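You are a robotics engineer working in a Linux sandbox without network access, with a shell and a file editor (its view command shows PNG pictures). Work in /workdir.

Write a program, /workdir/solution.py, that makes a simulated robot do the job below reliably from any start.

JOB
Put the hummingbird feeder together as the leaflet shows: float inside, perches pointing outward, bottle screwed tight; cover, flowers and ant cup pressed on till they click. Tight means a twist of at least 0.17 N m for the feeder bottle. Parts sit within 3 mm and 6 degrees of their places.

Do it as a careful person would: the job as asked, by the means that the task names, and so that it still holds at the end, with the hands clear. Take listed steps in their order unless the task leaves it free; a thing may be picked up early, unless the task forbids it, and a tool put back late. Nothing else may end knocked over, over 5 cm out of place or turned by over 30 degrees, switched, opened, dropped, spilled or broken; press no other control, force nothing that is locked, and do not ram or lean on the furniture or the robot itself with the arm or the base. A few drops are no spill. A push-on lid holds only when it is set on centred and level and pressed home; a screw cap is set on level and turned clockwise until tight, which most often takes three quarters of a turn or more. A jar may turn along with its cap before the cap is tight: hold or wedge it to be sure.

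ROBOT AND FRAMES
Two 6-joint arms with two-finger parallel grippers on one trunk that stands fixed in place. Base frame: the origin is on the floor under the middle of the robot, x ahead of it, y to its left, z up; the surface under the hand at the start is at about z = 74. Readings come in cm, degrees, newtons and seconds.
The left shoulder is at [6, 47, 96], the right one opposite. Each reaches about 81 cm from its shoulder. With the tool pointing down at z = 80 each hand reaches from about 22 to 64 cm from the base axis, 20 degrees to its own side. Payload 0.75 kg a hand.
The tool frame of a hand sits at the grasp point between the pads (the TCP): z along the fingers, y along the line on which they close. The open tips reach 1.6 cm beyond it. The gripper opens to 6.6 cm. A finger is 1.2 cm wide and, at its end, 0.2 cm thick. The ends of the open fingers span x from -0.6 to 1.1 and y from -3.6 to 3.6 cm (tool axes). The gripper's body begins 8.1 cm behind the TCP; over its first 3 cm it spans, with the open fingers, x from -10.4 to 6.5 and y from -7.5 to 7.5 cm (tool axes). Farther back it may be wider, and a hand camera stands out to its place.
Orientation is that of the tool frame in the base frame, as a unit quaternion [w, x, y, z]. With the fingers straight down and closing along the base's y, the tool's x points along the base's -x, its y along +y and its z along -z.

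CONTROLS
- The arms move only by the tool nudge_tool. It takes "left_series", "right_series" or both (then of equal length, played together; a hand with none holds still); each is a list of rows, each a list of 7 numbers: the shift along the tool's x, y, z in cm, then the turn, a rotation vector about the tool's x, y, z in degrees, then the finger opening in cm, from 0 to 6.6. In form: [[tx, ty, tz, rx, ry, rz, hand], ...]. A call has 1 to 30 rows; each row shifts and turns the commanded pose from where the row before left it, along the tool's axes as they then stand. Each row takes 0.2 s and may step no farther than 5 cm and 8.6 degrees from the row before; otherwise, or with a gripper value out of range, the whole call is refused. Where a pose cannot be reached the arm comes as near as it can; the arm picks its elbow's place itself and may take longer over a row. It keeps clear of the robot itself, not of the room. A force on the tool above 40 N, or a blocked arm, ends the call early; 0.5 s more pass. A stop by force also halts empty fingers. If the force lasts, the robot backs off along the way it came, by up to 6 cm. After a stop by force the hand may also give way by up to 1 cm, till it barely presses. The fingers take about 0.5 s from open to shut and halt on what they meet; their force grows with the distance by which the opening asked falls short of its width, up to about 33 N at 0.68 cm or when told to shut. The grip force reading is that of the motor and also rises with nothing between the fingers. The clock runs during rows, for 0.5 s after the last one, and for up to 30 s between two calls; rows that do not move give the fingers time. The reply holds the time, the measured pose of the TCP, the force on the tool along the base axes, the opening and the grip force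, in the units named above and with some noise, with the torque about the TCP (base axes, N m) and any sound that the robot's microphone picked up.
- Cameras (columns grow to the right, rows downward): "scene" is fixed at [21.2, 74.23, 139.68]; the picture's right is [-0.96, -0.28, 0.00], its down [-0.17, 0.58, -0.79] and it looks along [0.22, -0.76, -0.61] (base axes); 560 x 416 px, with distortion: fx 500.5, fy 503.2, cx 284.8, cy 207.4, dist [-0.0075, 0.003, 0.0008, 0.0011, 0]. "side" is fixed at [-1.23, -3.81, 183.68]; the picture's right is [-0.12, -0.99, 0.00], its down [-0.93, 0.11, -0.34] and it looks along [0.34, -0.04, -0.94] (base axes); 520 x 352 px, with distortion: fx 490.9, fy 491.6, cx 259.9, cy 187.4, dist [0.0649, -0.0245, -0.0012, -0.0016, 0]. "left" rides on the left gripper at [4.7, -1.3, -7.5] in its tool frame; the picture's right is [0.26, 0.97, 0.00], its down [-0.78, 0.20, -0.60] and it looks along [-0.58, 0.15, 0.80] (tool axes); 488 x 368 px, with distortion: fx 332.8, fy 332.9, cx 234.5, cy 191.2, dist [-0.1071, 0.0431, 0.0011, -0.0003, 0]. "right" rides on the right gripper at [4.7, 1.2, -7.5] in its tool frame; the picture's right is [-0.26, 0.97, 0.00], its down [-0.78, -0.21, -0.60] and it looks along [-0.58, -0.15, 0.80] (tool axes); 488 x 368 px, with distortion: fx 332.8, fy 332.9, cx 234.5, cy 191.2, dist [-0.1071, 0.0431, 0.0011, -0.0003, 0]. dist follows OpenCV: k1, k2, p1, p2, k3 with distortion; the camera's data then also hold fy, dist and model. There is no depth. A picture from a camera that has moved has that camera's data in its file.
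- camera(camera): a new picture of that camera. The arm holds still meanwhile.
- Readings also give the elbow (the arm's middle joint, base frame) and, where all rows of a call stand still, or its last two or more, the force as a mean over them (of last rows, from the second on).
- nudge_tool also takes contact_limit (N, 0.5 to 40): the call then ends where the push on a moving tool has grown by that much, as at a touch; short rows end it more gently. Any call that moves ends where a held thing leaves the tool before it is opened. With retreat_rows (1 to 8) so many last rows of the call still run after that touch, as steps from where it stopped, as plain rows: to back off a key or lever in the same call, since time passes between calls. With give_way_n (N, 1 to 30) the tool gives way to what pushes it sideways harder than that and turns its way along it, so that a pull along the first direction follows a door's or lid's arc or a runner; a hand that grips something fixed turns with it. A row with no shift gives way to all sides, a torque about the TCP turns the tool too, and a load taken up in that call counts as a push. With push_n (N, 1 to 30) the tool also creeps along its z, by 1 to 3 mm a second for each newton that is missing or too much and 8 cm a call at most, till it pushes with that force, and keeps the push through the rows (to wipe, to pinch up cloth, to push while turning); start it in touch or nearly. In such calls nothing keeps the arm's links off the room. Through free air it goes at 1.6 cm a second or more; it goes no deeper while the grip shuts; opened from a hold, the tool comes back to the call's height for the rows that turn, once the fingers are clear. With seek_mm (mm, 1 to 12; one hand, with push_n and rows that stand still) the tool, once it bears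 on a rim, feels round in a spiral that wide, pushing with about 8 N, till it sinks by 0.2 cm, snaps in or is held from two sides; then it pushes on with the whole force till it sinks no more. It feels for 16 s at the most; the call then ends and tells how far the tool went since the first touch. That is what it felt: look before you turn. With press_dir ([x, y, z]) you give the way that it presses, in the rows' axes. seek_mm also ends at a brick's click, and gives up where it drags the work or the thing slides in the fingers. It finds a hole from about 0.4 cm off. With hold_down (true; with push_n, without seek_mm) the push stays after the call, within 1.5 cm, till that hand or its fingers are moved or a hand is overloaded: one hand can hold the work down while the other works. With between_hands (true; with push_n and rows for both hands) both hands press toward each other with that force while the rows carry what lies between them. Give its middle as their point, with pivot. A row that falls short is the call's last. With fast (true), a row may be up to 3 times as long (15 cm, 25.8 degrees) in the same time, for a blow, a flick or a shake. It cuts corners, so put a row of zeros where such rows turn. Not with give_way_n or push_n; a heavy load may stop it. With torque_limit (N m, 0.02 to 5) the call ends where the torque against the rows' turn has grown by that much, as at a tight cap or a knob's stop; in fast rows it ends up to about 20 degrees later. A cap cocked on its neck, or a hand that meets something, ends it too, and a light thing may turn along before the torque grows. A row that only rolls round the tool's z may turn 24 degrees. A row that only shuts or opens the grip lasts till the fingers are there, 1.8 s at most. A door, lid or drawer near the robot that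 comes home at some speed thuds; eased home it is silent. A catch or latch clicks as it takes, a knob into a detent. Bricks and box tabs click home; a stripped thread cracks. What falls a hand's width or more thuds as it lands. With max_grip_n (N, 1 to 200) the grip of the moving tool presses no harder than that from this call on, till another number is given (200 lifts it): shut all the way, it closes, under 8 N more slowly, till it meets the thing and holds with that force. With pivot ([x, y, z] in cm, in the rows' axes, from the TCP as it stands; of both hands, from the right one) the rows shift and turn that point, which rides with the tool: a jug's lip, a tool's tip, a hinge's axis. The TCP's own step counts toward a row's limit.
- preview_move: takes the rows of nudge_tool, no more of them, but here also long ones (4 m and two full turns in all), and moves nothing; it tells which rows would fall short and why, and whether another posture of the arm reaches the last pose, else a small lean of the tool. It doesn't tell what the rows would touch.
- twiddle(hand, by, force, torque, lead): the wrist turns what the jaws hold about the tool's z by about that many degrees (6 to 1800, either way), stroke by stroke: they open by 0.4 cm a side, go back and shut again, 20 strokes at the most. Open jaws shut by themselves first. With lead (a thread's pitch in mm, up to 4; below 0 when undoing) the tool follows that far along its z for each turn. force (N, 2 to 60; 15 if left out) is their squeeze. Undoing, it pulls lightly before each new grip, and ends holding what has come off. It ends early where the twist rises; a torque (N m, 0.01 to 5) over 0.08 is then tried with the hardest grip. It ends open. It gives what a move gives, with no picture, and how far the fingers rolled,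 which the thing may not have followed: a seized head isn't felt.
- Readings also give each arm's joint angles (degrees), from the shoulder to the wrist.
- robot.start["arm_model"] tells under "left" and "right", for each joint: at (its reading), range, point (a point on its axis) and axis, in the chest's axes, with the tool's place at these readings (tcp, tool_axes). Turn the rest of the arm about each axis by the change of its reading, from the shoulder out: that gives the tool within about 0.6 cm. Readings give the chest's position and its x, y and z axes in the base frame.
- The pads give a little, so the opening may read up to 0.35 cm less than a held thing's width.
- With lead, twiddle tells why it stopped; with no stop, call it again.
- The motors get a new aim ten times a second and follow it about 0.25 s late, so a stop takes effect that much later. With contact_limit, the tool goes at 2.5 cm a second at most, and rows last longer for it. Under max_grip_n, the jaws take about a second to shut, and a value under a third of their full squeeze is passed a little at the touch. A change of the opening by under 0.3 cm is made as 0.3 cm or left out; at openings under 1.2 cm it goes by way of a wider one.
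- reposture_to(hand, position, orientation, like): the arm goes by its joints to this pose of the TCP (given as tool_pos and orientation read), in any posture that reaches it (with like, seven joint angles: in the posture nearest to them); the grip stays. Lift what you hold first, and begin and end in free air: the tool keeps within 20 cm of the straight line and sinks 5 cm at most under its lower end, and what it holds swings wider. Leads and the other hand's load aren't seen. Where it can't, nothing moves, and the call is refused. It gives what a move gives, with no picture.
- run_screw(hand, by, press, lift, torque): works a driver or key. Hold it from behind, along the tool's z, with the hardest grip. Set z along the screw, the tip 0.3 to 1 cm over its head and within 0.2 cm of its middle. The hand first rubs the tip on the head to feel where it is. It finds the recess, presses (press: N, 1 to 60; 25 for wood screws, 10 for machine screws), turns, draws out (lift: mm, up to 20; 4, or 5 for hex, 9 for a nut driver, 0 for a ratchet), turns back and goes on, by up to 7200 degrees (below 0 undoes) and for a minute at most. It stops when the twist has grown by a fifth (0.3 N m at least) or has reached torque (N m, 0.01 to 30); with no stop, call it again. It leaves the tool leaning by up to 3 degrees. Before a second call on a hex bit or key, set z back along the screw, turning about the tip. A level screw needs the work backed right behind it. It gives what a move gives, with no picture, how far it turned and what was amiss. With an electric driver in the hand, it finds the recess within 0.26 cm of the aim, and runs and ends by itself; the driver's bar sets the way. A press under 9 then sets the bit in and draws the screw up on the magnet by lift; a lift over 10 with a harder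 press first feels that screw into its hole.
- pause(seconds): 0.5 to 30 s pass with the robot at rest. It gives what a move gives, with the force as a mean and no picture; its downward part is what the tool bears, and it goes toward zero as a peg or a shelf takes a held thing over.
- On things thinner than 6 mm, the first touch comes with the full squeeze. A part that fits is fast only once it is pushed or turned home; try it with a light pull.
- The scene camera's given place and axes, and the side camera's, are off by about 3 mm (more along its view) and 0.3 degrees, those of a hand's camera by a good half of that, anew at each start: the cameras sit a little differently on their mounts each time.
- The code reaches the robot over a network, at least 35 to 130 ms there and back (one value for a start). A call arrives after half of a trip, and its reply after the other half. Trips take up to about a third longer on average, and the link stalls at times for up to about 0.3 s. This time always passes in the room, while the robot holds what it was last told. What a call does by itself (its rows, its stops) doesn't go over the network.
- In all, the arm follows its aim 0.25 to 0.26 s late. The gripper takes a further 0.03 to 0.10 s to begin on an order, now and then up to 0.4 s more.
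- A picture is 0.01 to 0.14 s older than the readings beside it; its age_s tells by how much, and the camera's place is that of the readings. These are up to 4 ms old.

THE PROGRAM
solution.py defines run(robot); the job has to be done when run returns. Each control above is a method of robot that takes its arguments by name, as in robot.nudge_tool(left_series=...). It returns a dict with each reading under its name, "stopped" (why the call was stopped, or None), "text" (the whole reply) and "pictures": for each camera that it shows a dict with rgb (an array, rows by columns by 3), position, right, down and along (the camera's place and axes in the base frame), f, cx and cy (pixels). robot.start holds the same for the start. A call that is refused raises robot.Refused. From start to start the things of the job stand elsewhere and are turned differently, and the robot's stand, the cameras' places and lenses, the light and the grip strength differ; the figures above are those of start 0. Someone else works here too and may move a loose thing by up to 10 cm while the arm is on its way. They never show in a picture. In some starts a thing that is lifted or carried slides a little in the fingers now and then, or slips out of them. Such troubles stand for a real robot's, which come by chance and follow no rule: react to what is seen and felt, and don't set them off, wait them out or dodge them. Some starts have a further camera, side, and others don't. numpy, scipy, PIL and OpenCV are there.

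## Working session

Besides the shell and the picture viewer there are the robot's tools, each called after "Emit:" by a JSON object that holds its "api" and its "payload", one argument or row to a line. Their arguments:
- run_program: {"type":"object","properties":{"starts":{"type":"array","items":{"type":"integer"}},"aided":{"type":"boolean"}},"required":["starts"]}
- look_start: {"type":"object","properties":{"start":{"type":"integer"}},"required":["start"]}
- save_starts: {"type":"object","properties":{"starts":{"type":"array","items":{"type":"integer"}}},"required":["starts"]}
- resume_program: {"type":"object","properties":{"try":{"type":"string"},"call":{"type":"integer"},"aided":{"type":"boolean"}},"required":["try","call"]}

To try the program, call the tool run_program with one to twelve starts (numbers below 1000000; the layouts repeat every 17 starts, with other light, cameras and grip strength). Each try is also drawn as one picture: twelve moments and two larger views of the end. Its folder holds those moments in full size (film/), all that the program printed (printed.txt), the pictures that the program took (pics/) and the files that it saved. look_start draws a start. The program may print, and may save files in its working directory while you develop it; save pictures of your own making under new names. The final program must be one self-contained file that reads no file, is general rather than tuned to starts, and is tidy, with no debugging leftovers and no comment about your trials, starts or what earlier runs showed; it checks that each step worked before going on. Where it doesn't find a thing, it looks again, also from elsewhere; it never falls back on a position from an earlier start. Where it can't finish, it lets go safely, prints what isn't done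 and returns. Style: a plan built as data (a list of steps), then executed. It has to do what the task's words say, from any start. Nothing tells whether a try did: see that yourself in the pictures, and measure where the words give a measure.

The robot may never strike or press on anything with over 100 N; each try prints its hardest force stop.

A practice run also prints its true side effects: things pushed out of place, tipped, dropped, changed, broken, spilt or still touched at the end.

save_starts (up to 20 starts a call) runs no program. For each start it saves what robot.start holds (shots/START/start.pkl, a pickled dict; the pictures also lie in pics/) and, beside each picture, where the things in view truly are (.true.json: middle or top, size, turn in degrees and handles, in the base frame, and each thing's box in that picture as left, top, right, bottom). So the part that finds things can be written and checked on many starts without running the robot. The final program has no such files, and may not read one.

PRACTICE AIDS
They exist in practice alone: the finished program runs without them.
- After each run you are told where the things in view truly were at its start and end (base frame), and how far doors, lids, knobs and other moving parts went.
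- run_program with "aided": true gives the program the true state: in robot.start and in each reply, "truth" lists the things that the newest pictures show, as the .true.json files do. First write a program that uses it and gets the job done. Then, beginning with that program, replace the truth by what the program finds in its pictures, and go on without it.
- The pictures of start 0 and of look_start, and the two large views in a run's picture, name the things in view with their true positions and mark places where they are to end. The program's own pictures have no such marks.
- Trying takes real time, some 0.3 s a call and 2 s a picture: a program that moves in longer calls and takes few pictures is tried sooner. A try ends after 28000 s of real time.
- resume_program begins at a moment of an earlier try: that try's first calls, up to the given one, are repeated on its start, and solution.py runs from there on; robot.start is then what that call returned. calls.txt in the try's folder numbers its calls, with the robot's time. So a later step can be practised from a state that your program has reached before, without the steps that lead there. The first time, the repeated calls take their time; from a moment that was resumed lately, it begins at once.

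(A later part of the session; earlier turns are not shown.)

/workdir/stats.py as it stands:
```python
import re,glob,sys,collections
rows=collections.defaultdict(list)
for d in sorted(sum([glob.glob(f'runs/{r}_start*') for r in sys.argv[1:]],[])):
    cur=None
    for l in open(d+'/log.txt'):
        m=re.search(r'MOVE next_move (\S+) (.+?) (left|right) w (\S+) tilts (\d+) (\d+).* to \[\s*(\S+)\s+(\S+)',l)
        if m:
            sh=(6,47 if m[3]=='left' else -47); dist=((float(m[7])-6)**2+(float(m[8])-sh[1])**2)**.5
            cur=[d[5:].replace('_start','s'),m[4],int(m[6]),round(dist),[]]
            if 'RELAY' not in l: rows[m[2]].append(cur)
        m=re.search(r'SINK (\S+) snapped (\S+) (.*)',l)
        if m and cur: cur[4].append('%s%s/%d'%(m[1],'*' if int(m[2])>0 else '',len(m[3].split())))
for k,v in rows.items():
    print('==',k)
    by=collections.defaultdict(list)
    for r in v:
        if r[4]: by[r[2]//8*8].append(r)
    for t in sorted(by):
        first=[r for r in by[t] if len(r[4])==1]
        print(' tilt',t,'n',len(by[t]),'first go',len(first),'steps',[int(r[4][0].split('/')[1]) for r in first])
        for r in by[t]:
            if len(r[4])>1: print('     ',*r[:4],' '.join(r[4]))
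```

Emit:
{"api": "run_program", "payload": {
  "starts": [38,40,43,44,45,47,32,33,54,52],
  "aided": true
}}

```text
start 38: the program ran to its end; ended at 900 s after 661 calls; force stops 0; side effects: none; picture: runs/033_start38/film.png
truly, at the start (base frame, cm): feeder base middle [43.7, -3.5, 75.3], turned 88.0 degrees; feeder float middle [49.0, 10.8, 74.9], turned -24.0 degrees; feeder perch middle [27.0, 6.6, 74.5], turned -105.0 degrees; feeder perch middle [40.4, -45.3, 74.5], turned 2.0 degrees; feeder perch middle [28.8, -11.8, 74.5], turned 159.0 degrees; feeder perch middle [24.8, -20.8, 74.5], turned 104.0 degrees; feeder cover middle [33.2, 29.7, 75.5], turned -89.0 degrees; feeder flower middle [35.9, 19.2, 75.2], turned 115.0 degrees; feeder flower middle [48.3, 43.5, 75.2], turned 45.0 degrees; feeder flower middle [54.2, 28.2, 75.2], turned -95.0 degrees; feeder flower middle [53.8, 18.9, 75.2], turned -3.0 degrees; feeder bottle middle [43.6, -19.0, 80.3], turned -65.0 degrees; ant cup middle [41.2, -33.1, 75.9], turned 3.0 degrees; perch block middle [33.5, -28.0, 74.9], turned -90.0 degrees; flower block middle [48.5, 24.0, 74.8], turned -90.0 degrees; bottle block middle [43.6, -19.0, 74.9], turned -65.0 degrees
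truly, at the end (base frame, cm): feeder base middle [37.6, 3.1, 75.3], turned 24.0 degrees; feeder float middle [37.6, 3.0, 75.3], turned -167.0 degrees; feeder perch middle [34.0, 11.2, 75.8], turned 114.0 degrees; feeder perch middle [29.4, -0.5, 75.8], turned -157.0 degrees; feeder perch middle [45.8, 6.7, 75.8], turned 24.0 degrees; feeder perch middle [41.2, -5.1, 75.8], turned -66.0 degrees; feeder cover middle [37.6, 3.1, 77.5], turned -66.0 degrees; feeder flower middle [39.2, -0.9, 77.5], turned -138.0 degrees; feeder flower middle [35.9, 7.1, 77.5], turned 24.0 degrees; feeder flower middle [33.7, 1.4, 77.5], turned 77.0 degrees; feeder flower middle [41.5, 4.9, 77.5], turned 133.0 degrees; feeder bottle middle [37.6, 3.1, 83.5], turned -148.0 degrees; ant cup middle [37.6, 3.1, 90.8], turned 160.0 degrees; perch block middle [33.5, -28.0, 74.9], turned -90.0 degrees
done

start 40: the program ran to its end; ended at 934 s after 784 calls; force stops 0; side effects: none; picture: runs/033_start40/film.png
truly, at the start (base frame, cm): feeder base middle [35.4, -2.6, 75.3], turned -44.0 degrees; feeder float middle [28.2, 24.0, 74.9], turned -13.0 degrees; feeder perch middle [57.5, -25.1, 74.5], turned 6.0 degrees; feeder perch middle [33.6, -45.9, 74.5], turned -98.0 degrees; feeder perch middle [26.7, -18.7, 74.5], turned 174.0 degrees; feeder perch middle [25.7, -40.5, 74.5], turned -120.0 degrees; feeder cover middle [34.7, 36.8, 75.5], turned -164.0 degrees; feeder flower middle [46.2, 37.9, 75.2], turned 45.0 degrees; feeder flower middle [37.6, 14.0, 75.2], turned -71.0 degrees; feeder flower middle [51.7, 11.7, 75.2], turned -112.0 degrees; feeder flower middle [51.8, 3.9, 75.2], turned 110.0 degrees; feeder bottle middle [62.3, -37.2, 76.6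], turned -41.0 degrees; ant cup middle [63.9, -27.1, 75.9], turned -175.0 degrees; perch block middle [33.5, -28.0, 74.9], turned -90.0 degrees; flower block middle [48.5, 24.0, 74.8], turned -90.0 degrees; bottle block middle [47.5, -21.0, 74.9], turned -90.0 degrees
truly, at the end (base frame, cm): feeder base middle [36.5, -2.8, 75.3], turned -43.0 degrees; feeder float middle [36.5, -2.7, 75.3], turned -160.0 degrees; feeder perch middle [42.6, 3.8, 75.8], turned 47.0 degrees; feeder perch middle [30.0, 3.3, 75.8], turned 137.0 degrees; feeder perch middle [43.0, -8.8, 75.8], turned -43.0 degrees; feeder perch middle [30.4, -9.3, 75.8], turned -133.0 degrees; feeder cover middle [36.5, -2.8, 77.5], turned -133.0 degrees; feeder flower middle [39.7, -5.6, 77.5], turned 28.0 degrees; feeder flower middle [39.4, 0.3, 77.5], turned -62.0 degrees; feeder flower middle [33.3, 0.1, 77.5], turned -80.0 degrees; feeder flower middle [33.6, -5.8, 77.5], turned 47.0 degrees; feeder bottle middle [36.5, -2.8, 83.5], turned -23.0 degrees; ant cup middle [36.5, -2.8, 90.8], turned -132.0 degrees; perch block middle [33.5, -28.0, 74.9], turned -90.0 degrees
done

start 43: the program ran to its end; ended at 973 s after 656 calls; force stops 0; side effects: none; picture: runs/033_start43/film.png
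truly, at the start (base frame, cm): feeder base middle [40.2, 19.8, 75.3], turned -92.0 degrees; feeder float middle [46.2, 61.9, 74.9], turned 80.0 degrees; feeder perch middle [58.2, -9.3, 74.5], turned 98.0 degrees; feeder perch middle [27.6, -11.6, 75.3], turned -17.0 degrees; feeder perch middle [27.0, 5.0, 74.5], turned -91.0 degrees; feeder perch middle [40.7, -11.3, 74.5], turned 139.0 degrees; feeder cover middle [38.0, 50.1, 75.5], turned -177.0 degrees; feeder flower middle [33.2, 36.1, 75.2], turned -61.0 degrees; feeder flower middle [63.0, 45.2, 75.2], turned -115.0 degrees; feeder flower middle [27.4, 18.2, 75.2], turned 38.0 degrees; feeder flower middle [52.5, 24.9, 75.2], turned 61.0 degrees; feeder bottle middle [44.1, 0.8, 80.3], turned -74.0 degrees; ant cup middle [51.5, -15.8, 75.9], turned 176.0 degrees; flower block middle [48.5, 44.0, 74.8], turned -90.0 degrees; perch block middle [31.2, -9.6, 74.9], turned -105.0 degrees; feeder leaflet middle [66.0, 20.1, 87.3], turned -90.0 degrees
truly, at the end (base frame, cm): feeder base middle [40.4, 19.7, 75.3], turned -91.0 degrees; feeder float middle [40.4, 19.7, 75.3], turned -21.0 degrees; feeder perch middle [31.5, 19.9, 75.8], turned 179.0 degrees; feeder perch middle [49.4, 19.5, 75.8], turned -2.0 degrees; feeder perch middle [40.2, 10.8, 75.8], turned -91.0 degrees; feeder perch middle [40.6, 28.7, 75.8], turned 89.0 degrees; feeder cover middle [40.4, 19.7, 77.5], turned 88.0 degrees; feeder flower middle [44.7, 19.7, 77.5], turned 106.0 degrees; feeder flower middle [40.5, 24.0, 77.5], turned 178.0 degrees; feeder flower middle [40.2, 15.5, 77.5], turned 161.0 degrees; feeder flower middle [36.2, 19.8, 77.5], turned -1.0 degrees; feeder bottle middle [40.4, 19.7, 83.5], turned 76.0 degrees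; ant cup middle [40.4, 19.7, 90.8], turned 44.0 degrees; flower block middle [48.5, 44.0, 74.8], turned -90.0 degrees
done

start 44: the program ran to its end; ended at 852 s after 675 calls; force stops 0; side effects: none; picture: runs/033_start44/film.png
truly, at the start (base frame, cm): feeder base middle [44.2, -4.1, 75.3], turned -91.0 degrees; feeder float middle [52.8, 8.8, 74.9], turned 21.0 degrees; feeder perch middle [30.0, 0.2, 74.5], turned 140.0 degrees; feeder perch middle [53.0, -34.7, 74.5], turned 176.0 degrees; feeder perch middle [60.9, -28.0, 74.5], turned 8.0 degrees; feeder perch middle [46.1, -37.1, 74.5], turned -135.0 degrees; feeder cover middle [39.6, 32.8, 75.5], turned 80.0 degrees; feeder flower middle [58.8, 23.8, 75.2], turned 168.0 degrees; feeder flower middle [58.1, 0.2, 75.2], turned -172.0 degrees; feeder flower middle [64.5, 24.3, 75.2], turned 159.0 degrees; feeder flower middle [58.2, -10.1, 75.2], turned -51.0 degrees; feeder bottle middle [47.5, -48.3, 76.6], turned -141.0 degrees; ant cup middle [70.5, -27.6, 75.9], turned 24.0 degrees; perch block middle [38.5, -28.0, 74.9], turned -90.0 degrees; bottle block middle [52.5, -21.0, 74.9], turned -90.0 degrees; flower block middle [53.5, 24.0, 74.8], turned -90.0 degrees
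truly, at the end (base frame, cm): feeder base middle [40.3, -6.8, 75.3], turned -97.0 degrees; feeder float middle [40.4, -6.8, 75.3], turned -22.0 degrees; feeder perch middle [39.3, -15.7, 75.8], turned -97.0 degrees; feeder perch middle [49.2, -7.8, 75.8], turned -7.0 degrees; feeder perch middle [41.4, 2.1, 75.8], turned 84.0 degrees; feeder perch middle [31.5, -5.8, 75.8], turned 173.0 degrees; feeder cover middle [40.3, -6.8, 77.5], turned 174.0 degrees; feeder flower middle [40.7, -2.5, 77.5], turned 175.0 degrees; feeder flower middle [44.6, -7.3, 77.5], turned -149.0 degrees; feeder flower middle [39.8, -11.0, 77.5], turned 120.0 degrees; feeder flower middle [36.1, -6.3, 77.5], turned 66.0 degrees; feeder bottle middle [40.3, -6.8, 83.5], turned 93.0 degrees; ant cup middle [40.3, -6.8, 90.8], turned 76.0 degrees; perch block middle [38.5, -28.0, 74.9], turned -90.0 degrees
done

start 45: the program ran to its end; ended at 647 s after 480 calls; force stops 0; side effects: none; picture: runs/033_start45/film.png
truly, at the start (base frame, cm): feeder base middle [39.2, 1.9, 75.3], turned -136.0 degrees; feeder float middle [36.4, 26.9, 74.9], turned -102.0 degrees; feeder perch middle [38.1, -23.6, 75.3], turned 166.0 degrees; feeder perch middle [60.3, -17.8, 74.5], turned 157.0 degrees; feeder perch middle [36.0, -40.1, 74.5], turned -83.0 degrees; feeder perch middle [53.8, -27.1, 74.5], turned -89.0 degrees; feeder cover middle [32.6, 43.5, 75.5], turned -149.0 degrees; feeder flower middle [26.3, 23.4, 75.2], turned 151.0 degrees; feeder flower middle [57.3, 41.4, 75.2], turned -146.0 degrees; feeder flower middle [24.1, 3.4, 75.2], turned 174.0 degrees; feeder flower middle [37.9, 18.8, 75.2], turned -107.0 degrees; feeder bottle middle [46.1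, -15.5, 80.3], turned -90.0 degrees; ant cup middle [45.6, -27.5, 75.9], turned 105.0 degrees; bottle block middle [46.1, -15.5, 74.9], turned -90.0 degrees; perch block middle [33.8, -22.8, 74.9], turned -100.0 degrees; flower block middle [48.5, 29.0, 74.8], turned -90.0 degrees
truly, at the end (base frame, cm): feeder base middle [50.8, -46.3, 75.3], turned 179.0 degrees; feeder float middle [50.8, -46.2, 75.3], turned 17.0 degrees; feeder perch middle [41.8, -46.1, 75.8], turned 179.0 degrees; feeder perch middle [60.3, -17.8, 74.5], turned 157.0 degrees; feeder perch middle [50.9, -37.4, 75.8], turned 89.0 degrees; feeder perch middle [50.7, -55.1, 75.8], turned -91.0 degrees; feeder cover middle [50.8, -46.3, 77.5], turned -91.0 degrees; feeder flower middle [55.1, -46.3, 77.5], turned 36.0 degrees; feeder flower middle [46.5, -46.1, 77.5], turned 88.0 degrees; feeder flower middle [50.6, -50.5, 77.5], turned 179.0 degrees; feeder flower middle [50.9, -41.9, 77.5], turned 53.0 degrees; feeder bottle middle [46.1, -15.5, 80.3], turned -90.0 degrees; ant cup middle [45.6, -27.5, 75.9], turned 105.0 degrees; bottle block middle [46.1, -15.5, 74.9], turned -90.0 degrees; perch block middle [33.8, -22.8, 74.9], turned -100.0 degrees; feeder leaflet middle [65.3, 8.3, 87.3], turned -90.0 degrees
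CRASH set perch 4 in, pointing outward           ^^^^^^^^^^^^^^^^^^^^^^^^^^^^
RuntimeError: enough

start 47: the program ran to its end; ended at 1037 s after 820 calls; force stops 0; side effects: none; picture: runs/033_start47/film.png
truly, at the start (base frame, cm): feeder base middle [29.9, 0.7, 75.3], turned 114.0 degrees; feeder float middle [45.3, 10.7, 74.9], turned -96.0 degrees; feeder perch middle [40.7, -38.8, 74.5], turned 24.0 degrees; feeder perch middle [22.5, -24.1, 74.5], turned -88.0 degrees; feeder perch middle [23.0, -36.9, 74.5], turned 3.0 degrees; feeder perch middle [43.7, -30.2, 74.5], turned 171.0 degrees; feeder cover middle [32.9, 24.1, 75.5], turned 172.0 degrees; feeder flower middle [27.1, 45.8, 75.2], turned -110.0 degrees; feeder flower middle [21.9, 21.3, 75.2], turned 124.0 degrees; feeder flower middle [41.2, 41.8, 75.2], turned 88.0 degrees; feeder flower middle [46.1, 5.0, 75.2], turned 46.0 degrees; feeder bottle middle [46.4, -4.7, 76.6], turned -152.0 degrees; ant cup middle [62.2, -26.1, 75.9], turned 89.0 degrees; bottle block middle [42.5, -16.0, 74.9], turned -90.0 degrees; perch block middle [28.5, -23.0, 74.9], turned -90.0 degrees; flower block middle [43.5, 29.0, 74.8], turned -90.0 degrees
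truly, at the end (base frame, cm): feeder base middle [30.6, 0.9, 75.3], turned 95.0 degrees; feeder float middle [30.5, 0.9, 75.3], turned -102.0 degrees; feeder perch middle [39.5, 1.6, 75.8], turned 4.0 degrees; feeder perch middle [31.3, -8.0, 75.8], turned -85.0 degrees; feeder perch middle [21.6, 0.2, 75.8], turned -176.0 degrees; feeder perch middle [29.9, 9.8, 75.8], turned 95.0 degrees; feeder cover middle [30.6, 0.9, 77.5], turned -176.0 degrees; feeder flower middle [30.9, -3.3, 77.5], turned 59.0 degrees; feeder flower middle [34.8, 1.3, 77.5], turned 94.0 degrees; feeder flower middle [30.3, 5.3, 77.5], turned 41.0 degrees; feeder flower middle [26.3, 0.7, 77.5], turned 75.0 degrees; feeder bottle middle [30.6, 0.9, 83.5], turned -26.0 degrees; ant cup middle [30.6, 0.9, 90.8], turned 22.0 degrees; flower block middle [43.5, 29.0, 74.8], turned -90.0 degrees; perch block middle [28.5, -23.0, 74.9], turned -90.0 degrees
done

start 32: the program ran to its end; ended at 872 s after 654 calls; force stops 0; side effects: none; picture: runs/033_start32/film.png
truly, at the start (base frame, cm): feeder base middle [40.0, 9.9, 75.3], turned -92.0 degrees; feeder float middle [55.0, 37.5, 74.9], turned 56.0 degrees; feeder perch middle [25.6, 10.2, 74.5], turned -161.0 degrees; feeder perch middle [23.3, -38.2, 74.5], turned -147.0 degrees; feeder perch middle [28.3, -30.5, 74.5], turned 90.0 degrees; feeder perch middle [21.7, -26.1, 74.5], turned -3.0 degrees; feeder cover middle [32.9, 48.1, 75.5], turned -95.0 degrees; feeder flower middle [49.3, 43.9, 75.2], turned -26.0 degrees; feeder flower middle [33.5, 36.7, 75.2], turned 129.0 degrees; feeder flower middle [48.7, 30.7, 75.2], turned 123.0 degrees; feeder flower middle [29.0, 32.4, 75.2], turned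 91.0 degrees; feeder bottle middle [25.9, 22.7, 76.6], turned -98.0 degrees; ant cup middle [52.6, -19.4, 75.9], turned 58.0 degrees; bottle block middle [42.5, -11.0, 74.9], turned -90.0 degrees; flower block middle [43.5, 34.0, 74.8], turned -90.0 degrees; perch block middle [28.5, -18.0, 74.9], turned -90.0 degrees
truly, at the end (base frame, cm): feeder base middle [47.3, -34.4, 75.3], turned 180.0 degrees; feeder float middle [47.3, -34.4, 75.3], turned -12.0 degrees; feeder perch middle [56.2, -34.5, 75.8], turned -1.0 degrees; feeder perch middle [38.4, -34.4, 75.8], turned 180.0 degrees; feeder perch middle [47.4, -25.5, 75.8], turned 90.0 degrees; feeder perch middle [47.3, -43.3, 75.8], turned -89.0 degrees; feeder cover middle [47.3, -34.4, 77.5], turned 180.0 degrees; feeder flower middle [47.3, -38.6, 77.5], turned 108.0 degrees; feeder flower middle [47.3, -30.0, 77.5], turned 107.0 degrees; feeder flower middle [43.0, -34.4, 77.5], turned 162.0 degrees; feeder flower middle [51.7, -34.4, 77.5], turned 54.0 degrees; feeder bottle middle [47.3, -34.4, 83.5], turned -56.0 degrees; ant cup middle [47.3, -34.4, 90.8], turned 60.0 degrees; flower block middle [43.5, 34.0, 74.8], turned -90.0 degrees
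done

start 33: the program ran to its end; ended at 926 s after 683 calls; force stops 0; side effects: none; picture: runs/033_start33/film.png
truly, at the start (base frame, cm): feeder base middle [29.7, 13.5, 75.3], turned 13.0 degrees; feeder float middle [21.9, 28.3, 74.9], turned 21.0 degrees; feeder perch middle [34.2, -2.6, 75.1], turned 177.0 degrees; feeder perch middle [52.1, -23.1, 74.5], turned 10.0 degrees; feeder perch middle [21.7, -7.2, 74.5], turned -25.0 degrees; feeder perch middle [56.6, -12.1, 74.5], turned -144.0 degrees; feeder cover middle [28.5, 42.0, 75.5], turned -90.0 degrees; feeder flower middle [30.3, 52.0, 75.2], turned 146.0 degrees; feeder flower middle [33.4, 32.6, 75.2], turned -161.0 degrees; feeder flower middle [35.4, 27.6, 75.2], turned -12.0 degrees; feeder flower middle [44.5, 27.4, 75.2], turned 68.0 degrees; feeder bottle middle [27.8, -32.8, 76.6], turned 59.0 degrees; ant cup middle [40.6, -16.4, 75.9], turned -3.0 degrees; perch block middle [28.5, -13.0, 74.9], turned -90.0 degrees; bottle block middle [42.5, -6.0, 74.9], turned -90.0 degrees; flower block middle [43.5, 39.0, 74.8], turned -90.0 degrees
truly, at the end (base frame, cm): feeder base middle [47.3, -36.7, 75.3], turned 3.0 degrees; feeder float middle [47.4, -36.8, 75.3], turned 42.0 degrees; feeder perch middle [56.2, -36.3, 75.8], turned 2.0 degrees; feeder perch middle [38.4, -37.2, 75.8], turned -177.0 degrees; feeder perch middle [46.9, -27.8, 75.8], turned 93.0 degrees; feeder perch middle [47.8, -45.7, 75.8], turned -87.0 degrees; feeder cover middle [47.3, -36.7, 77.5], turned 3.0 degrees; feeder flower middle [43.1, -37.0, 77.5], turned -51.0 degrees; feeder flower middle [47.1, -32.4, 77.5], turned 129.0 degrees; feeder flower middle [47.6, -41.0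, 77.5], turned 93.0 degrees; feeder flower middle [51.6, -36.5, 77.5], turned -177.0 degrees; feeder bottle middle [47.3, -36.7, 83.5], turned 13.0 degrees; ant cup middle [47.3, -36.7, 90.8], turned 55.0 degrees; flower block middle [43.5, 39.0, 74.8], turned -90.0 degrees
done

start 54: the program ran to its end; ended at 950 s after 682 calls; force stops 0; side effects: none; picture: runs/033_start54/film.png
truly, at the start (base frame, cm): feeder base middle [27.8, 12.6, 75.3], turned 1.0 degrees; feeder float middle [29.3, 37.2, 74.9], turned 129.0 degrees; feeder perch middle [21.7, -19.2, 74.5], turned -53.0 degrees; feeder perch middle [55.5, -17.0, 74.5], turned -7.0 degrees; feeder perch middle [46.9, -27.9, 74.5], turned -38.0 degrees; feeder perch middle [39.5, -28.6, 74.5], turned -76.0 degrees; feeder cover middle [28.5, 48.8, 75.5], turned 169.0 degrees; feeder flower middle [45.6, 24.6, 75.2], turned -152.0 degrees; feeder flower middle [37.1, 34.9, 75.2], turned -82.0 degrees; feeder flower middle [22.1, 24.1, 75.2], turned 88.0 degrees; feeder flower middle [36.0, 24.7, 75.2], turned 11.0 degrees; feeder bottle middle [42.1, -7.7, 80.3], turned -118.0 degrees; ant cup middle [44.5, -17.7, 75.9], turned 115.0 degrees; perch block middle [28.5, -13.0, 74.9], turned -90.0 degrees; flower block middle [43.5, 39.0, 74.8], turned -90.0 degrees; bottle block middle [42.1, -7.7, 74.9], turned -118.0 degrees
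truly, at the end (base frame, cm): feeder base middle [31.1, 10.0, 75.3], turned -128.0 degrees; feeder float middle [31.1, 9.9, 75.3], turned 17.0 degrees; feeder perch middle [36.7, 17.0, 75.8], turned 52.0 degrees; feeder perch middle [38.1, 4.4, 75.8], turned -38.0 degrees; feeder perch middle [24.1, 15.5, 75.8], turned 142.0 degrees; feeder perch middle [25.6, 3.0, 75.8], turned -128.0 degrees; feeder cover middle [31.1, 10.0, 77.5], turned 52.0 degrees; feeder flower middle [33.7, 13.4, 77.5], turned -165.0 degrees; feeder flower middle [28.4, 6.6, 77.5], turned 160.0 degrees; feeder flower middle [27.7, 12.6, 77.5], turned -146.0 degrees; feeder flower middle [34.5, 7.3, 77.5], turned -73.0 degrees; feeder bottle middle [31.1, 10.0, 83.5], turned -60.0 degrees; ant cup middle [31.1, 10.0, 90.8], turned 22.0 degrees; flower block middle [43.5, 39.0, 74.8], turned -90.0 degrees
done

start 52: the program ran to its end; ended at 946 s after 652 calls; force stops 0; side effects: none; picture: runs/033_start52/film.png
truly, at the start (base frame, cm): feeder base middle [44.1, 11.1, 75.3], turned -143.0 degrees; feeder float middle [28.2, 27.6, 74.9], turned 3.0 degrees; feeder perch middle [39.3, -3.4, 74.5], turned 109.0 degrees; feeder perch middle [31.0, -28.9, 74.5], turned -120.0 degrees; feeder perch middle [37.9, -27.2, 74.5], turned 90.0 degrees; feeder perch middle [26.7, -7.1, 74.5], turned 126.0 degrees; feeder cover middle [35.6, 40.7, 75.5], turned 52.0 degrees; feeder flower middle [49.1, 27.0, 75.2], turned 31.0 degrees; feeder flower middle [59.2, 45.8, 75.2], turned -112.0 degrees; feeder flower middle [38.0, 27.4, 75.2], turned 26.0 degrees; feeder flower middle [41.2, 53.0, 75.2], turned -92.0 degrees; feeder bottle middle [54.2, -16.3, 76.6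], turned 53.0 degrees; ant cup middle [41.9, -13.6, 75.9], turned -2.0 degrees; flower block middle [48.5, 39.0, 74.8], turned -90.0 degrees; perch block middle [33.5, -13.0, 74.9], turned -90.0 degrees; bottle block middle [47.5, -6.0, 74.9], turned -90.0 degrees
truly, at the end (base frame, cm): feeder base middle [47.7, -37.6, 75.3], turned -18.0 degrees; feeder float middle [47.7, -37.5, 75.3], turned 6.0 degrees; feeder perch middle [56.2, -40.3, 75.8], turned -17.0 degrees; feeder perch middle [44.9, -46.1, 75.8], turned -108.0 degrees; feeder perch middle [50.4, -29.0, 75.8], turned 72.0 degrees; feeder perch middle [39.2, -34.8, 75.8], turned 162.0 degrees; feeder cover middle [47.7, -37.6, 77.5], turned 162.0 degrees; feeder flower middle [43.6, -36.3, 77.5], turned -18.0 degrees; feeder flower middle [46.3, -41.7, 77.5], turned -126.0 degrees; feeder flower middle [51.7, -38.8, 77.5], turned 161.0 degrees; feeder flower middle [49.0, -33.5, 77.5], turned -107.0 degrees; feeder bottle middle [47.7, -37.6, 83.5], turned -57.0 degrees; ant cup middle [47.7, -37.6, 90.8], turned 99.0 degrees; flower block middle [48.5, 39.0, 74.8], turned -90.0 degrees
done
```

```bash
cd /workdir; python stats.py 033; grep -n -E "pop|crack|thud|PRINT" runs/033_start*/log.txt | cut -c1-200
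```

```text
== float
 tilt 0 n 8 first go 8 steps [7, 10, 9, 10, 11, 8, 10, 14]
 tilt 16 n 2 first go 2 steps [8, 12]
== cover
 tilt 0 n 8 first go 6 steps [13, 15, 14, 15, 15, 13]
      033s40 3.9 7 58 0.52/8 -0.03*/14
      033s47 3.9 7 52 0.52/5 0.48/4 0.01*/20
 tilt 8 n 2 first go 2 steps [14, 12]
== flower
 tilt 0 n 31 first go 27 steps [13, 17, 16, 10, 16, 12, 13, 14, 14, 15, 12, 9, 13, 14, 13, 12, 10, 12, 16, 17, 13, 11, 11, 12, 13, 11, 14]
      033s38 2.48 7 50 0.83/6 1.00/7 0.08*/15
      033s43 2.48 0 46 0.95/5 0.02*/14
      033s45 2.48 7 57 0.81/6 -0.09*/13
      033s54 2.48 0 43 0.88/7 0.88/6 -0.05*/16
 tilt 8 n 3 first go 1 steps [13]
      033s44 2.48 14 61 0.79/4 0.78/7 0.11*/12
      033s52 2.48 8 48 0.91/5 -0.03*/13
 tilt 16 n 2 first go 1 steps [12]
      033s44 2.48 22 50 0.70/6 0.66/3 0.67/7 0.73/4 0.74/6 -0.17*/14
 tilt 24 n 3 first go 1 steps [13]
      033s43 2.48 30 41 0.64/6 -0.09*/14
      033s44 2.48 30 68 0.92/5 0.92/5 0.01*/16
 tilt 32 n 1 first go 1 steps [15]
== perch
 tilt 0 n 5 first go 5 steps [20, 11, 17, 9, 14]
 tilt 8 n 29 first go 25 steps [18, 16, 13, 10, 11, 17, 10, 9, 8, 15, 9, 11, 9, 10, 16, 13, 11, 10, 10, 15, 14, 14, 13, 17, 12]
      033s38 1.3 15 55 1.49/5 0.08/11
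      033s40 1.3 15 61 1.48/5 1.46/6 1.48/5 0.18/8
      033s47 1.3 15 58 1.44/6 1.51/5 1.39/6 1.47/7 -0.00/10
      033s47 1.3 10 48 1.36/7 1.36/6 -0.01/9
 tilt 16 n 6 first go 4 steps [12, 14, 9, 11]
      033s40 1.3 20 46 1.54/4 1.55/5 1.54/4 1.55/6 1.52/5 1.57/5 1.55/5 1.55/7 1.54/4 0.03/14
      033s47 1.3 19 59 0.52/8 1.50/5 1.53/7 1.44/7 1.53/8 1.50/5 0.57/14 0.55/10
 tilt 24 n 1 first go 0 steps []
      033s40 1.3 25 53 0.59/11 0.56/9 0.57/8
== bottle
 tilt 16 n 3 first go 3 steps [10, 9, 8]
 tilt 40 n 3 first go 3 steps [6, 9, 10]
 tilt 48 n 2 first go 2 steps [12, 9]
 tilt 56 n 1 first go 1 steps [10]
== ant cup
 tilt 0 n 4 first go 3 steps [15, 15, 13]
      033s52 4.6 0 43 1.02/5 1.11/5 0.10*/17
 tilt 8 n 4 first go 4 steps [11, 10, 12, 10]
 tilt 24 n 1 first go 1 steps [13]
runs/033_start40/log.txt:22:[110 t=172 cpu=11] PRINT   the left arm was stopped: stopped in row 4 (left hand): the held thing left the tool; the commanded pose is now the measured one
runs/033_start40/log.txt:121:[387 t=473 cpu=35] PRINT   the perch does not go home
runs/033_start45/log.txt:154:[468 t=626 cpu=61] PRINT   no hand can bring the perch to its place
runs/033_start45/log.txt:159:[472 t=632 cpu=62] PRINT   no hand can bring the perch to its place
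runs/033_start45/log.txt:164:[476 t=640 cpu=63] PRINT   no hand can bring the perch to its place
runs/033_start45/log.txt:169:[480 t=647 cpu=65] PRINT   no hand can bring the perch to its place
runs/033_start47/log.txt:108:[424 t=535 cpu=35] PRINT   the perch does not go home
runs/033_start52/log.txt:140:[409 t=588 cpu=51] PRINT   the right arm cannot reach that far
```

```bash
cd /workdir && ls && wc -l src/*.py
```

```text
__pycache__
a.txt
b.txt
build.sh
c1.py
cal1.py
cal2.py
cal_004_start13.pkl
cl.py
cov.py
data.py
dev.py
dry.py
e1.py
e2.py
e3.py
e4.py
ed.py
ex.py
exp.py
fake.py
feeder.py
fr1.py
fr2.py
fr3.py
g1.py
g2.py
g3.py
geo.py
h1.py
h2.py
h3.py
h4.py
k1.py
k2.py
k3.py
k4.py
k5.py
k6.py
lg.sh
lib.py
mont.py
o1.py
o2.py
o3.py
o4.py
o5.py
o6.py
o7.py
o8.py
ov.py
p1.py
pics
plot.py
q1.py
q2.py
q3.py
q4.py
rp.py
runs
rv.py
scratch
sets.pkl
sh1.py
sh2.py
shots
solution.py
src
st2.py
start0
state.py
stats.py
t1.py
tools_up.py
variant.json
view
vis.py
xl.sh
  145 src/00_geometry.py
  190 src/10_parts.py
  239 src/20_arm.py
  203 src/30_vision.py
  197 src/35_recognition.py
   50 src/40_calibration.py
  128 src/50_room.py
  220 src/60_scene.py
  260 src/70_planner.py
  176 src/80_skills.py
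  235 src/90_assembly.py
 2043 total
```

```bash
cd /workdir && cat src/90_assembly.py
```

```text
# ---------------------------------------------------------------- the assembly

SEATED_WITHIN = np.array([0.35, 0.35, 0.35, 8, 8, 15])
THREAD_TURN = 900
THREAD_PITCH = 0.3
AMPLY_TIGHT = 0.17 + 0.06
LOW_ON_BOTTLE = 9.6
WRIST_FRICTION = 0.05


class Assembler(Handler):
    """The steps of the leaflet. Each can be begun again after a mishap."""

    def __init__(self, robot):
        super().__init__(robot)
        self.screwed = 0

    def nearest_arm(self, thing):
        return min(self.arms, key=lambda arm: distance_from(arm, thing.centre) + 0.2 * norm(origin(arm.pose) - thing.centre))

    def update(self, kind):
        """Looks for all things that are not where they were, and sweeps the table if no part of this kind is known."""
        for thing in [thing for thing in self.things if thing.lost]:
            self.inspect(self.nearest_arm(thing), thing)
        if not self.loose(kind):
            aside = self.random.uniform(0, 8)
            self.discover(kind, [view for arm in self.arms for view in self.sweep(arm, aside)])
        if not self.loose(kind):
            raise Trouble(f'no {kind.name} is to be seen')

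    def mount(self, joint, count=1):
        """Puts on parts of a kind until `count` of them sit."""
        kind = joint.kind
        for _ in range(8):
            if len(self.mounted(kind)) >= count:
                return
            self.update(kind)
            goals = np.concatenate(self.empty_seats(joint))
            seated = [part for part in self.loose(kind) if norm(twist_to(part.pose, goals) / SEATED_WITHIN).min() < 1]
            if seated and not joint.clicks:
                seated[0].give_to(self.feeder)
                continue
            move = self.next_move(self.loose(kind), Goals.of(joint, goals))
            if move.arm is None:
                for part in self.loose(kind):
                    part.lost = True
                if self.cover_seat is not None:
                    self.bring_within_reach([joint])
                raise Trouble(f'no hand can bring the {kind.name} to its place')
            seat = inv(self.feeder.pose) @ move.goal
            if not self.pick(move):
                continue
            if move.rest is not None:
                self.lay_down(move)
                continue
            self.insert(move, seat, joint)
            if not joint.clicks and not self.confirm(move.arm, move.thing):
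                raise Trouble(f'the {kind.name} does not sit in its place')
        if len(self.mounted(kind)) < count:
            raise Trouble(f'the {kind.name} could not be taken')

    def confirm(self, arm, thing):
        """Looks at a part in its seat; if two pictures show that it is not there, it counts as loose and lost."""
        postures, verdicts = [], []
        while True not in verdicts and verdicts.count(False) < 2 and len(verdicts) < 6:
            if verdicts:
                points = np.vstack([marks_of(thing), apply(self.feeder.pose, FEEDER_MARKS[:12])])
                postures.append(self.viewpoint(arm, points, (20, 28), postures, past=self.tall_things(thing)))
                self.go(arm, postures[-1])
            view = self.photograph(arm)
            verdicts.append(self.sits(view, thing) if self.locate(self.feeder, [view]) else None)
        if True not in verdicts and False in verdicts:
            thing.give_to(None)
            thing.lost = True
        return not thing.lost

    def close_base(self):
        """Presses the cover on; from then on base and cover are one thing."""
        feeder = self.feeder
        if self.cover_seat is None:
            self.mount(COVER_ON_BASE)
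            self.things = [thing for thing in self.things if thing.holder is not feeder]
            self.cover_seat = COVER_ON_BASE.seats[0]
            feeder.kind = covered_base(self.cover_seat)
        arm = self.nearest_arm(feeder)
        self.use(arm)
        self.go(arm, self.viewpoint(arm, apply(feeder.pose, FEEDER_MARKS), (20, 25), slant=30))
        view = self.photograph(arm)
        for _ in range(3):
            if not self.locate(feeder, [view]):
                self.inspect(arm, feeder)
                raise Trouble('the feeder has moved')
            cover = fit([self.sight(view, feeder)], COVER, feeder.pose @ self.cover_seat, np.r_[SEATED[:3], 0.01, 0.01, 3], (4, 3, 2))
            self.cover_seat = COVER_ON_BASE.seats[0] @ turn(Z, rotvec(inv(feeder.pose) @ cover.pose)[2])
            feeder.kind = covered_base(self.cover_seat)

    def bring_within_reach(self, joints, later=(), gain=6):
        """Moves the feeder by its neck if that makes the parts which are still to come easier to put on."""
        for _ in range(4):
            self.update(joints[0].kind)
            move = self.better_site(joints, later)
            if move.cost > -gain:
                return
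            if self.pick(move):
                self.lay_down(move)
                self.inspect(move.arm, self.feeder)
                return

    def tighten_bottle(self):
        """Screws the bottle in from above while pressing down, which keeps the feeder from turning along."""
        feeder, bottle = self.feeder, self.mounted(BOTTLE)[0]
        arm = min(self.arms, key=lambda arm: distance_from(arm, feeder.centre))
        self.use(arm)
        arm.opening, arm.gap, arm.tip = OPEN, OPEN, np.zeros(3)

        def wound_back(height):
            tools = feeder.pose @ shift(height * Z) @ about_z(72) @ DOWN
            return tools[np.nan_to_num(np.abs(arm.solve(tools)[:, 5] + 158), nan=999).argmin()]

        self.go(arm, self.side_step(arm, wound_back(OVER_BOTTLE), apply(feeder.pose, FEEDER_MARKS)))
        if not self.locate(feeder, [self.photograph(arm)]):
            self.inspect(arm, feeder)
        self.go_to(arm, wound_back(OVER_BOTTLE))
        arm.slide(wound_back(LOW_ON_BOTTLE))
        for _ in range(6):
            arm.follow([arm.solve(wound_back(LOW_ON_BOTTLE))])
            self.locate(feeder, [self.photograph(arm)])
            arm.settle(wound_back(LOW_ON_BOTTLE), 0.1)
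            turned, twist = self.stroke(arm)
            self.screwed += turned
            bottle.place = shift(-THREAD_PITCH * min(self.screwed, THREAD_TURN) / 360 * Z) @ BOTTLE_IN_NECK.seats[0]
            if twist > AMPLY_TIGHT:
                break
        arm.retreat(shift((OVER_BOTTLE - LOW_ON_BOTTLE) * Z) @ arm.pose)
        feeder.lost = True
        if twist < AMPLY_TIGHT or self.screwed < 0.6 * THREAD_TURN:
            raise Trouble(f'the bottle has a twist of {twist:.2f} N m after {self.screwed:.0f} degrees')

    def stroke(self, arm):
        """One turn of the wrist with the bottle; returns how far it went and the twist that it ended with."""
        arm.grip(0)
        start, twist = arm.q[5], 0
        try:
            if abs(arm.gap - 5.1) > 0.4:
                raise Trouble('the fingers missed the bottle')
            arm.press(10, steps=3)
            if arm.send(np.tile([0, 0, 0, 0, 0, 12], (int((135 - start) / 12), 1)), torque_limit=0.12)['stopped']:
                arm.aim = arm.q - arm.play(arm.q)[0]
                twist = self.last_twist(arm)
            arm.lean(arm.pose, 0)
        finally:
            arm.grip(OPEN)
        return arm.q[5] - start, twist

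    @staticmethod
    def last_twist(arm):
        """Turns on in small steps, pressing ever harder, till the bottle is tight or the wrist is at its end."""
        twist = 0
        for force in (12, 15, 18, 21):
            arm.press(force, steps=3)
            for _ in range(7):
                if twist > AMPLY_TIGHT or arm.q[5] > 160:
                    return twist
                arm.insist([[0, 0, 0, 0, 0, 4]])
                first = arm.torque[2]
                arm.send(np.zeros((1, 6)))
                twist = min(first, arm.torque[2]) - WRIST_FRICTION
        return twist

    def check_perches(self):
        """Looks whether the perches, which fit loosely, are still in place, and puts back any that is not."""
        arm = self.nearest_arm(self.feeder)
        self.use(arm)
        for perch in self.mounted(PERCH):
            self.confirm(arm, perch)
        self.mount(PERCH_IN_LUG, PERCH.count)

    def check_catches(self):
        if any(arm.sounds['pop'] for arm in self.arms):
            raise Trouble('a part was heard to spring out of its catch')

    def withdraw(self):
        for arm in self.arms:
            self.park(arm)


@dataclass
class Step:
    name: str
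    action: callable
    arguments: tuple = ()


AFTER_FLOWERS = (PERCH_IN_LUG, BOTTLE_IN_NECK, CUP_ON_STUD)
PLAN = [
    Step('find the parts', Assembler.survey),
    Step('set the float on its pin', Assembler.mount, (FLOAT_ON_PIN,)),
    Step('press the cover on', Assembler.close_base),
    Step('stand the feeder where the flowers reach it', Assembler.bring_within_reach, ([FLOWER_IN_COVER], AFTER_FLOWERS)),
    *(Step(f'press flower {count} on', Assembler.mount, (FLOWER_IN_COVER, count)) for count in (1, 2, 3, 4)),
    Step('stand the feeder where the other parts reach it', Assembler.bring_within_reach, (AFTER_FLOWERS,)),
    *(Step(f'set perch {count} in, pointing outward', Assembler.mount, (PERCH_IN_LUG, count)) for count in (1, 2, 3, 4)),
    Step('stand the feeder where the bottle can be screwed in', Assembler.bring_within_reach, (AFTER_FLOWERS[1:], (), 30)),
    Step('set the bottle into the neck', Assembler.mount, (BOTTLE_IN_NECK,)),
    Step('screw the bottle tight', Assembler.tighten_bottle),
    Step('press the ant cup on', Assembler.mount, (CUP_ON_STUD,)),
    Step('check the perches', Assembler.check_perches),
    Step('check that the catches have held', Assembler.check_catches),
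    Step('take the hands away', Assembler.withdraw),
]
ATTEMPTS = 8


def succeeds(robot, action, *arguments):
    try:
        action(*arguments)
        return True
    except (Trouble, robot.Refused) as trouble:
        print(f'  {trouble}')
        return False


def carry_out(robot, assembler, step):
    return any(succeeds(robot, assembler.recover) and succeeds(robot, step.action, assembler, *step.arguments)
               for _ in range(ATTEMPTS))


def run(robot):
    assembler = Assembler(robot)
    for index, step in enumerate(PLAN):
        if not carry_out(robot, assembler, step):
            carry_out(robot, assembler, PLAN[-1])
            print('Not done:', '; '.join(step.name for step in PLAN[index:]))
            return
    print('The feeder is assembled.')
```

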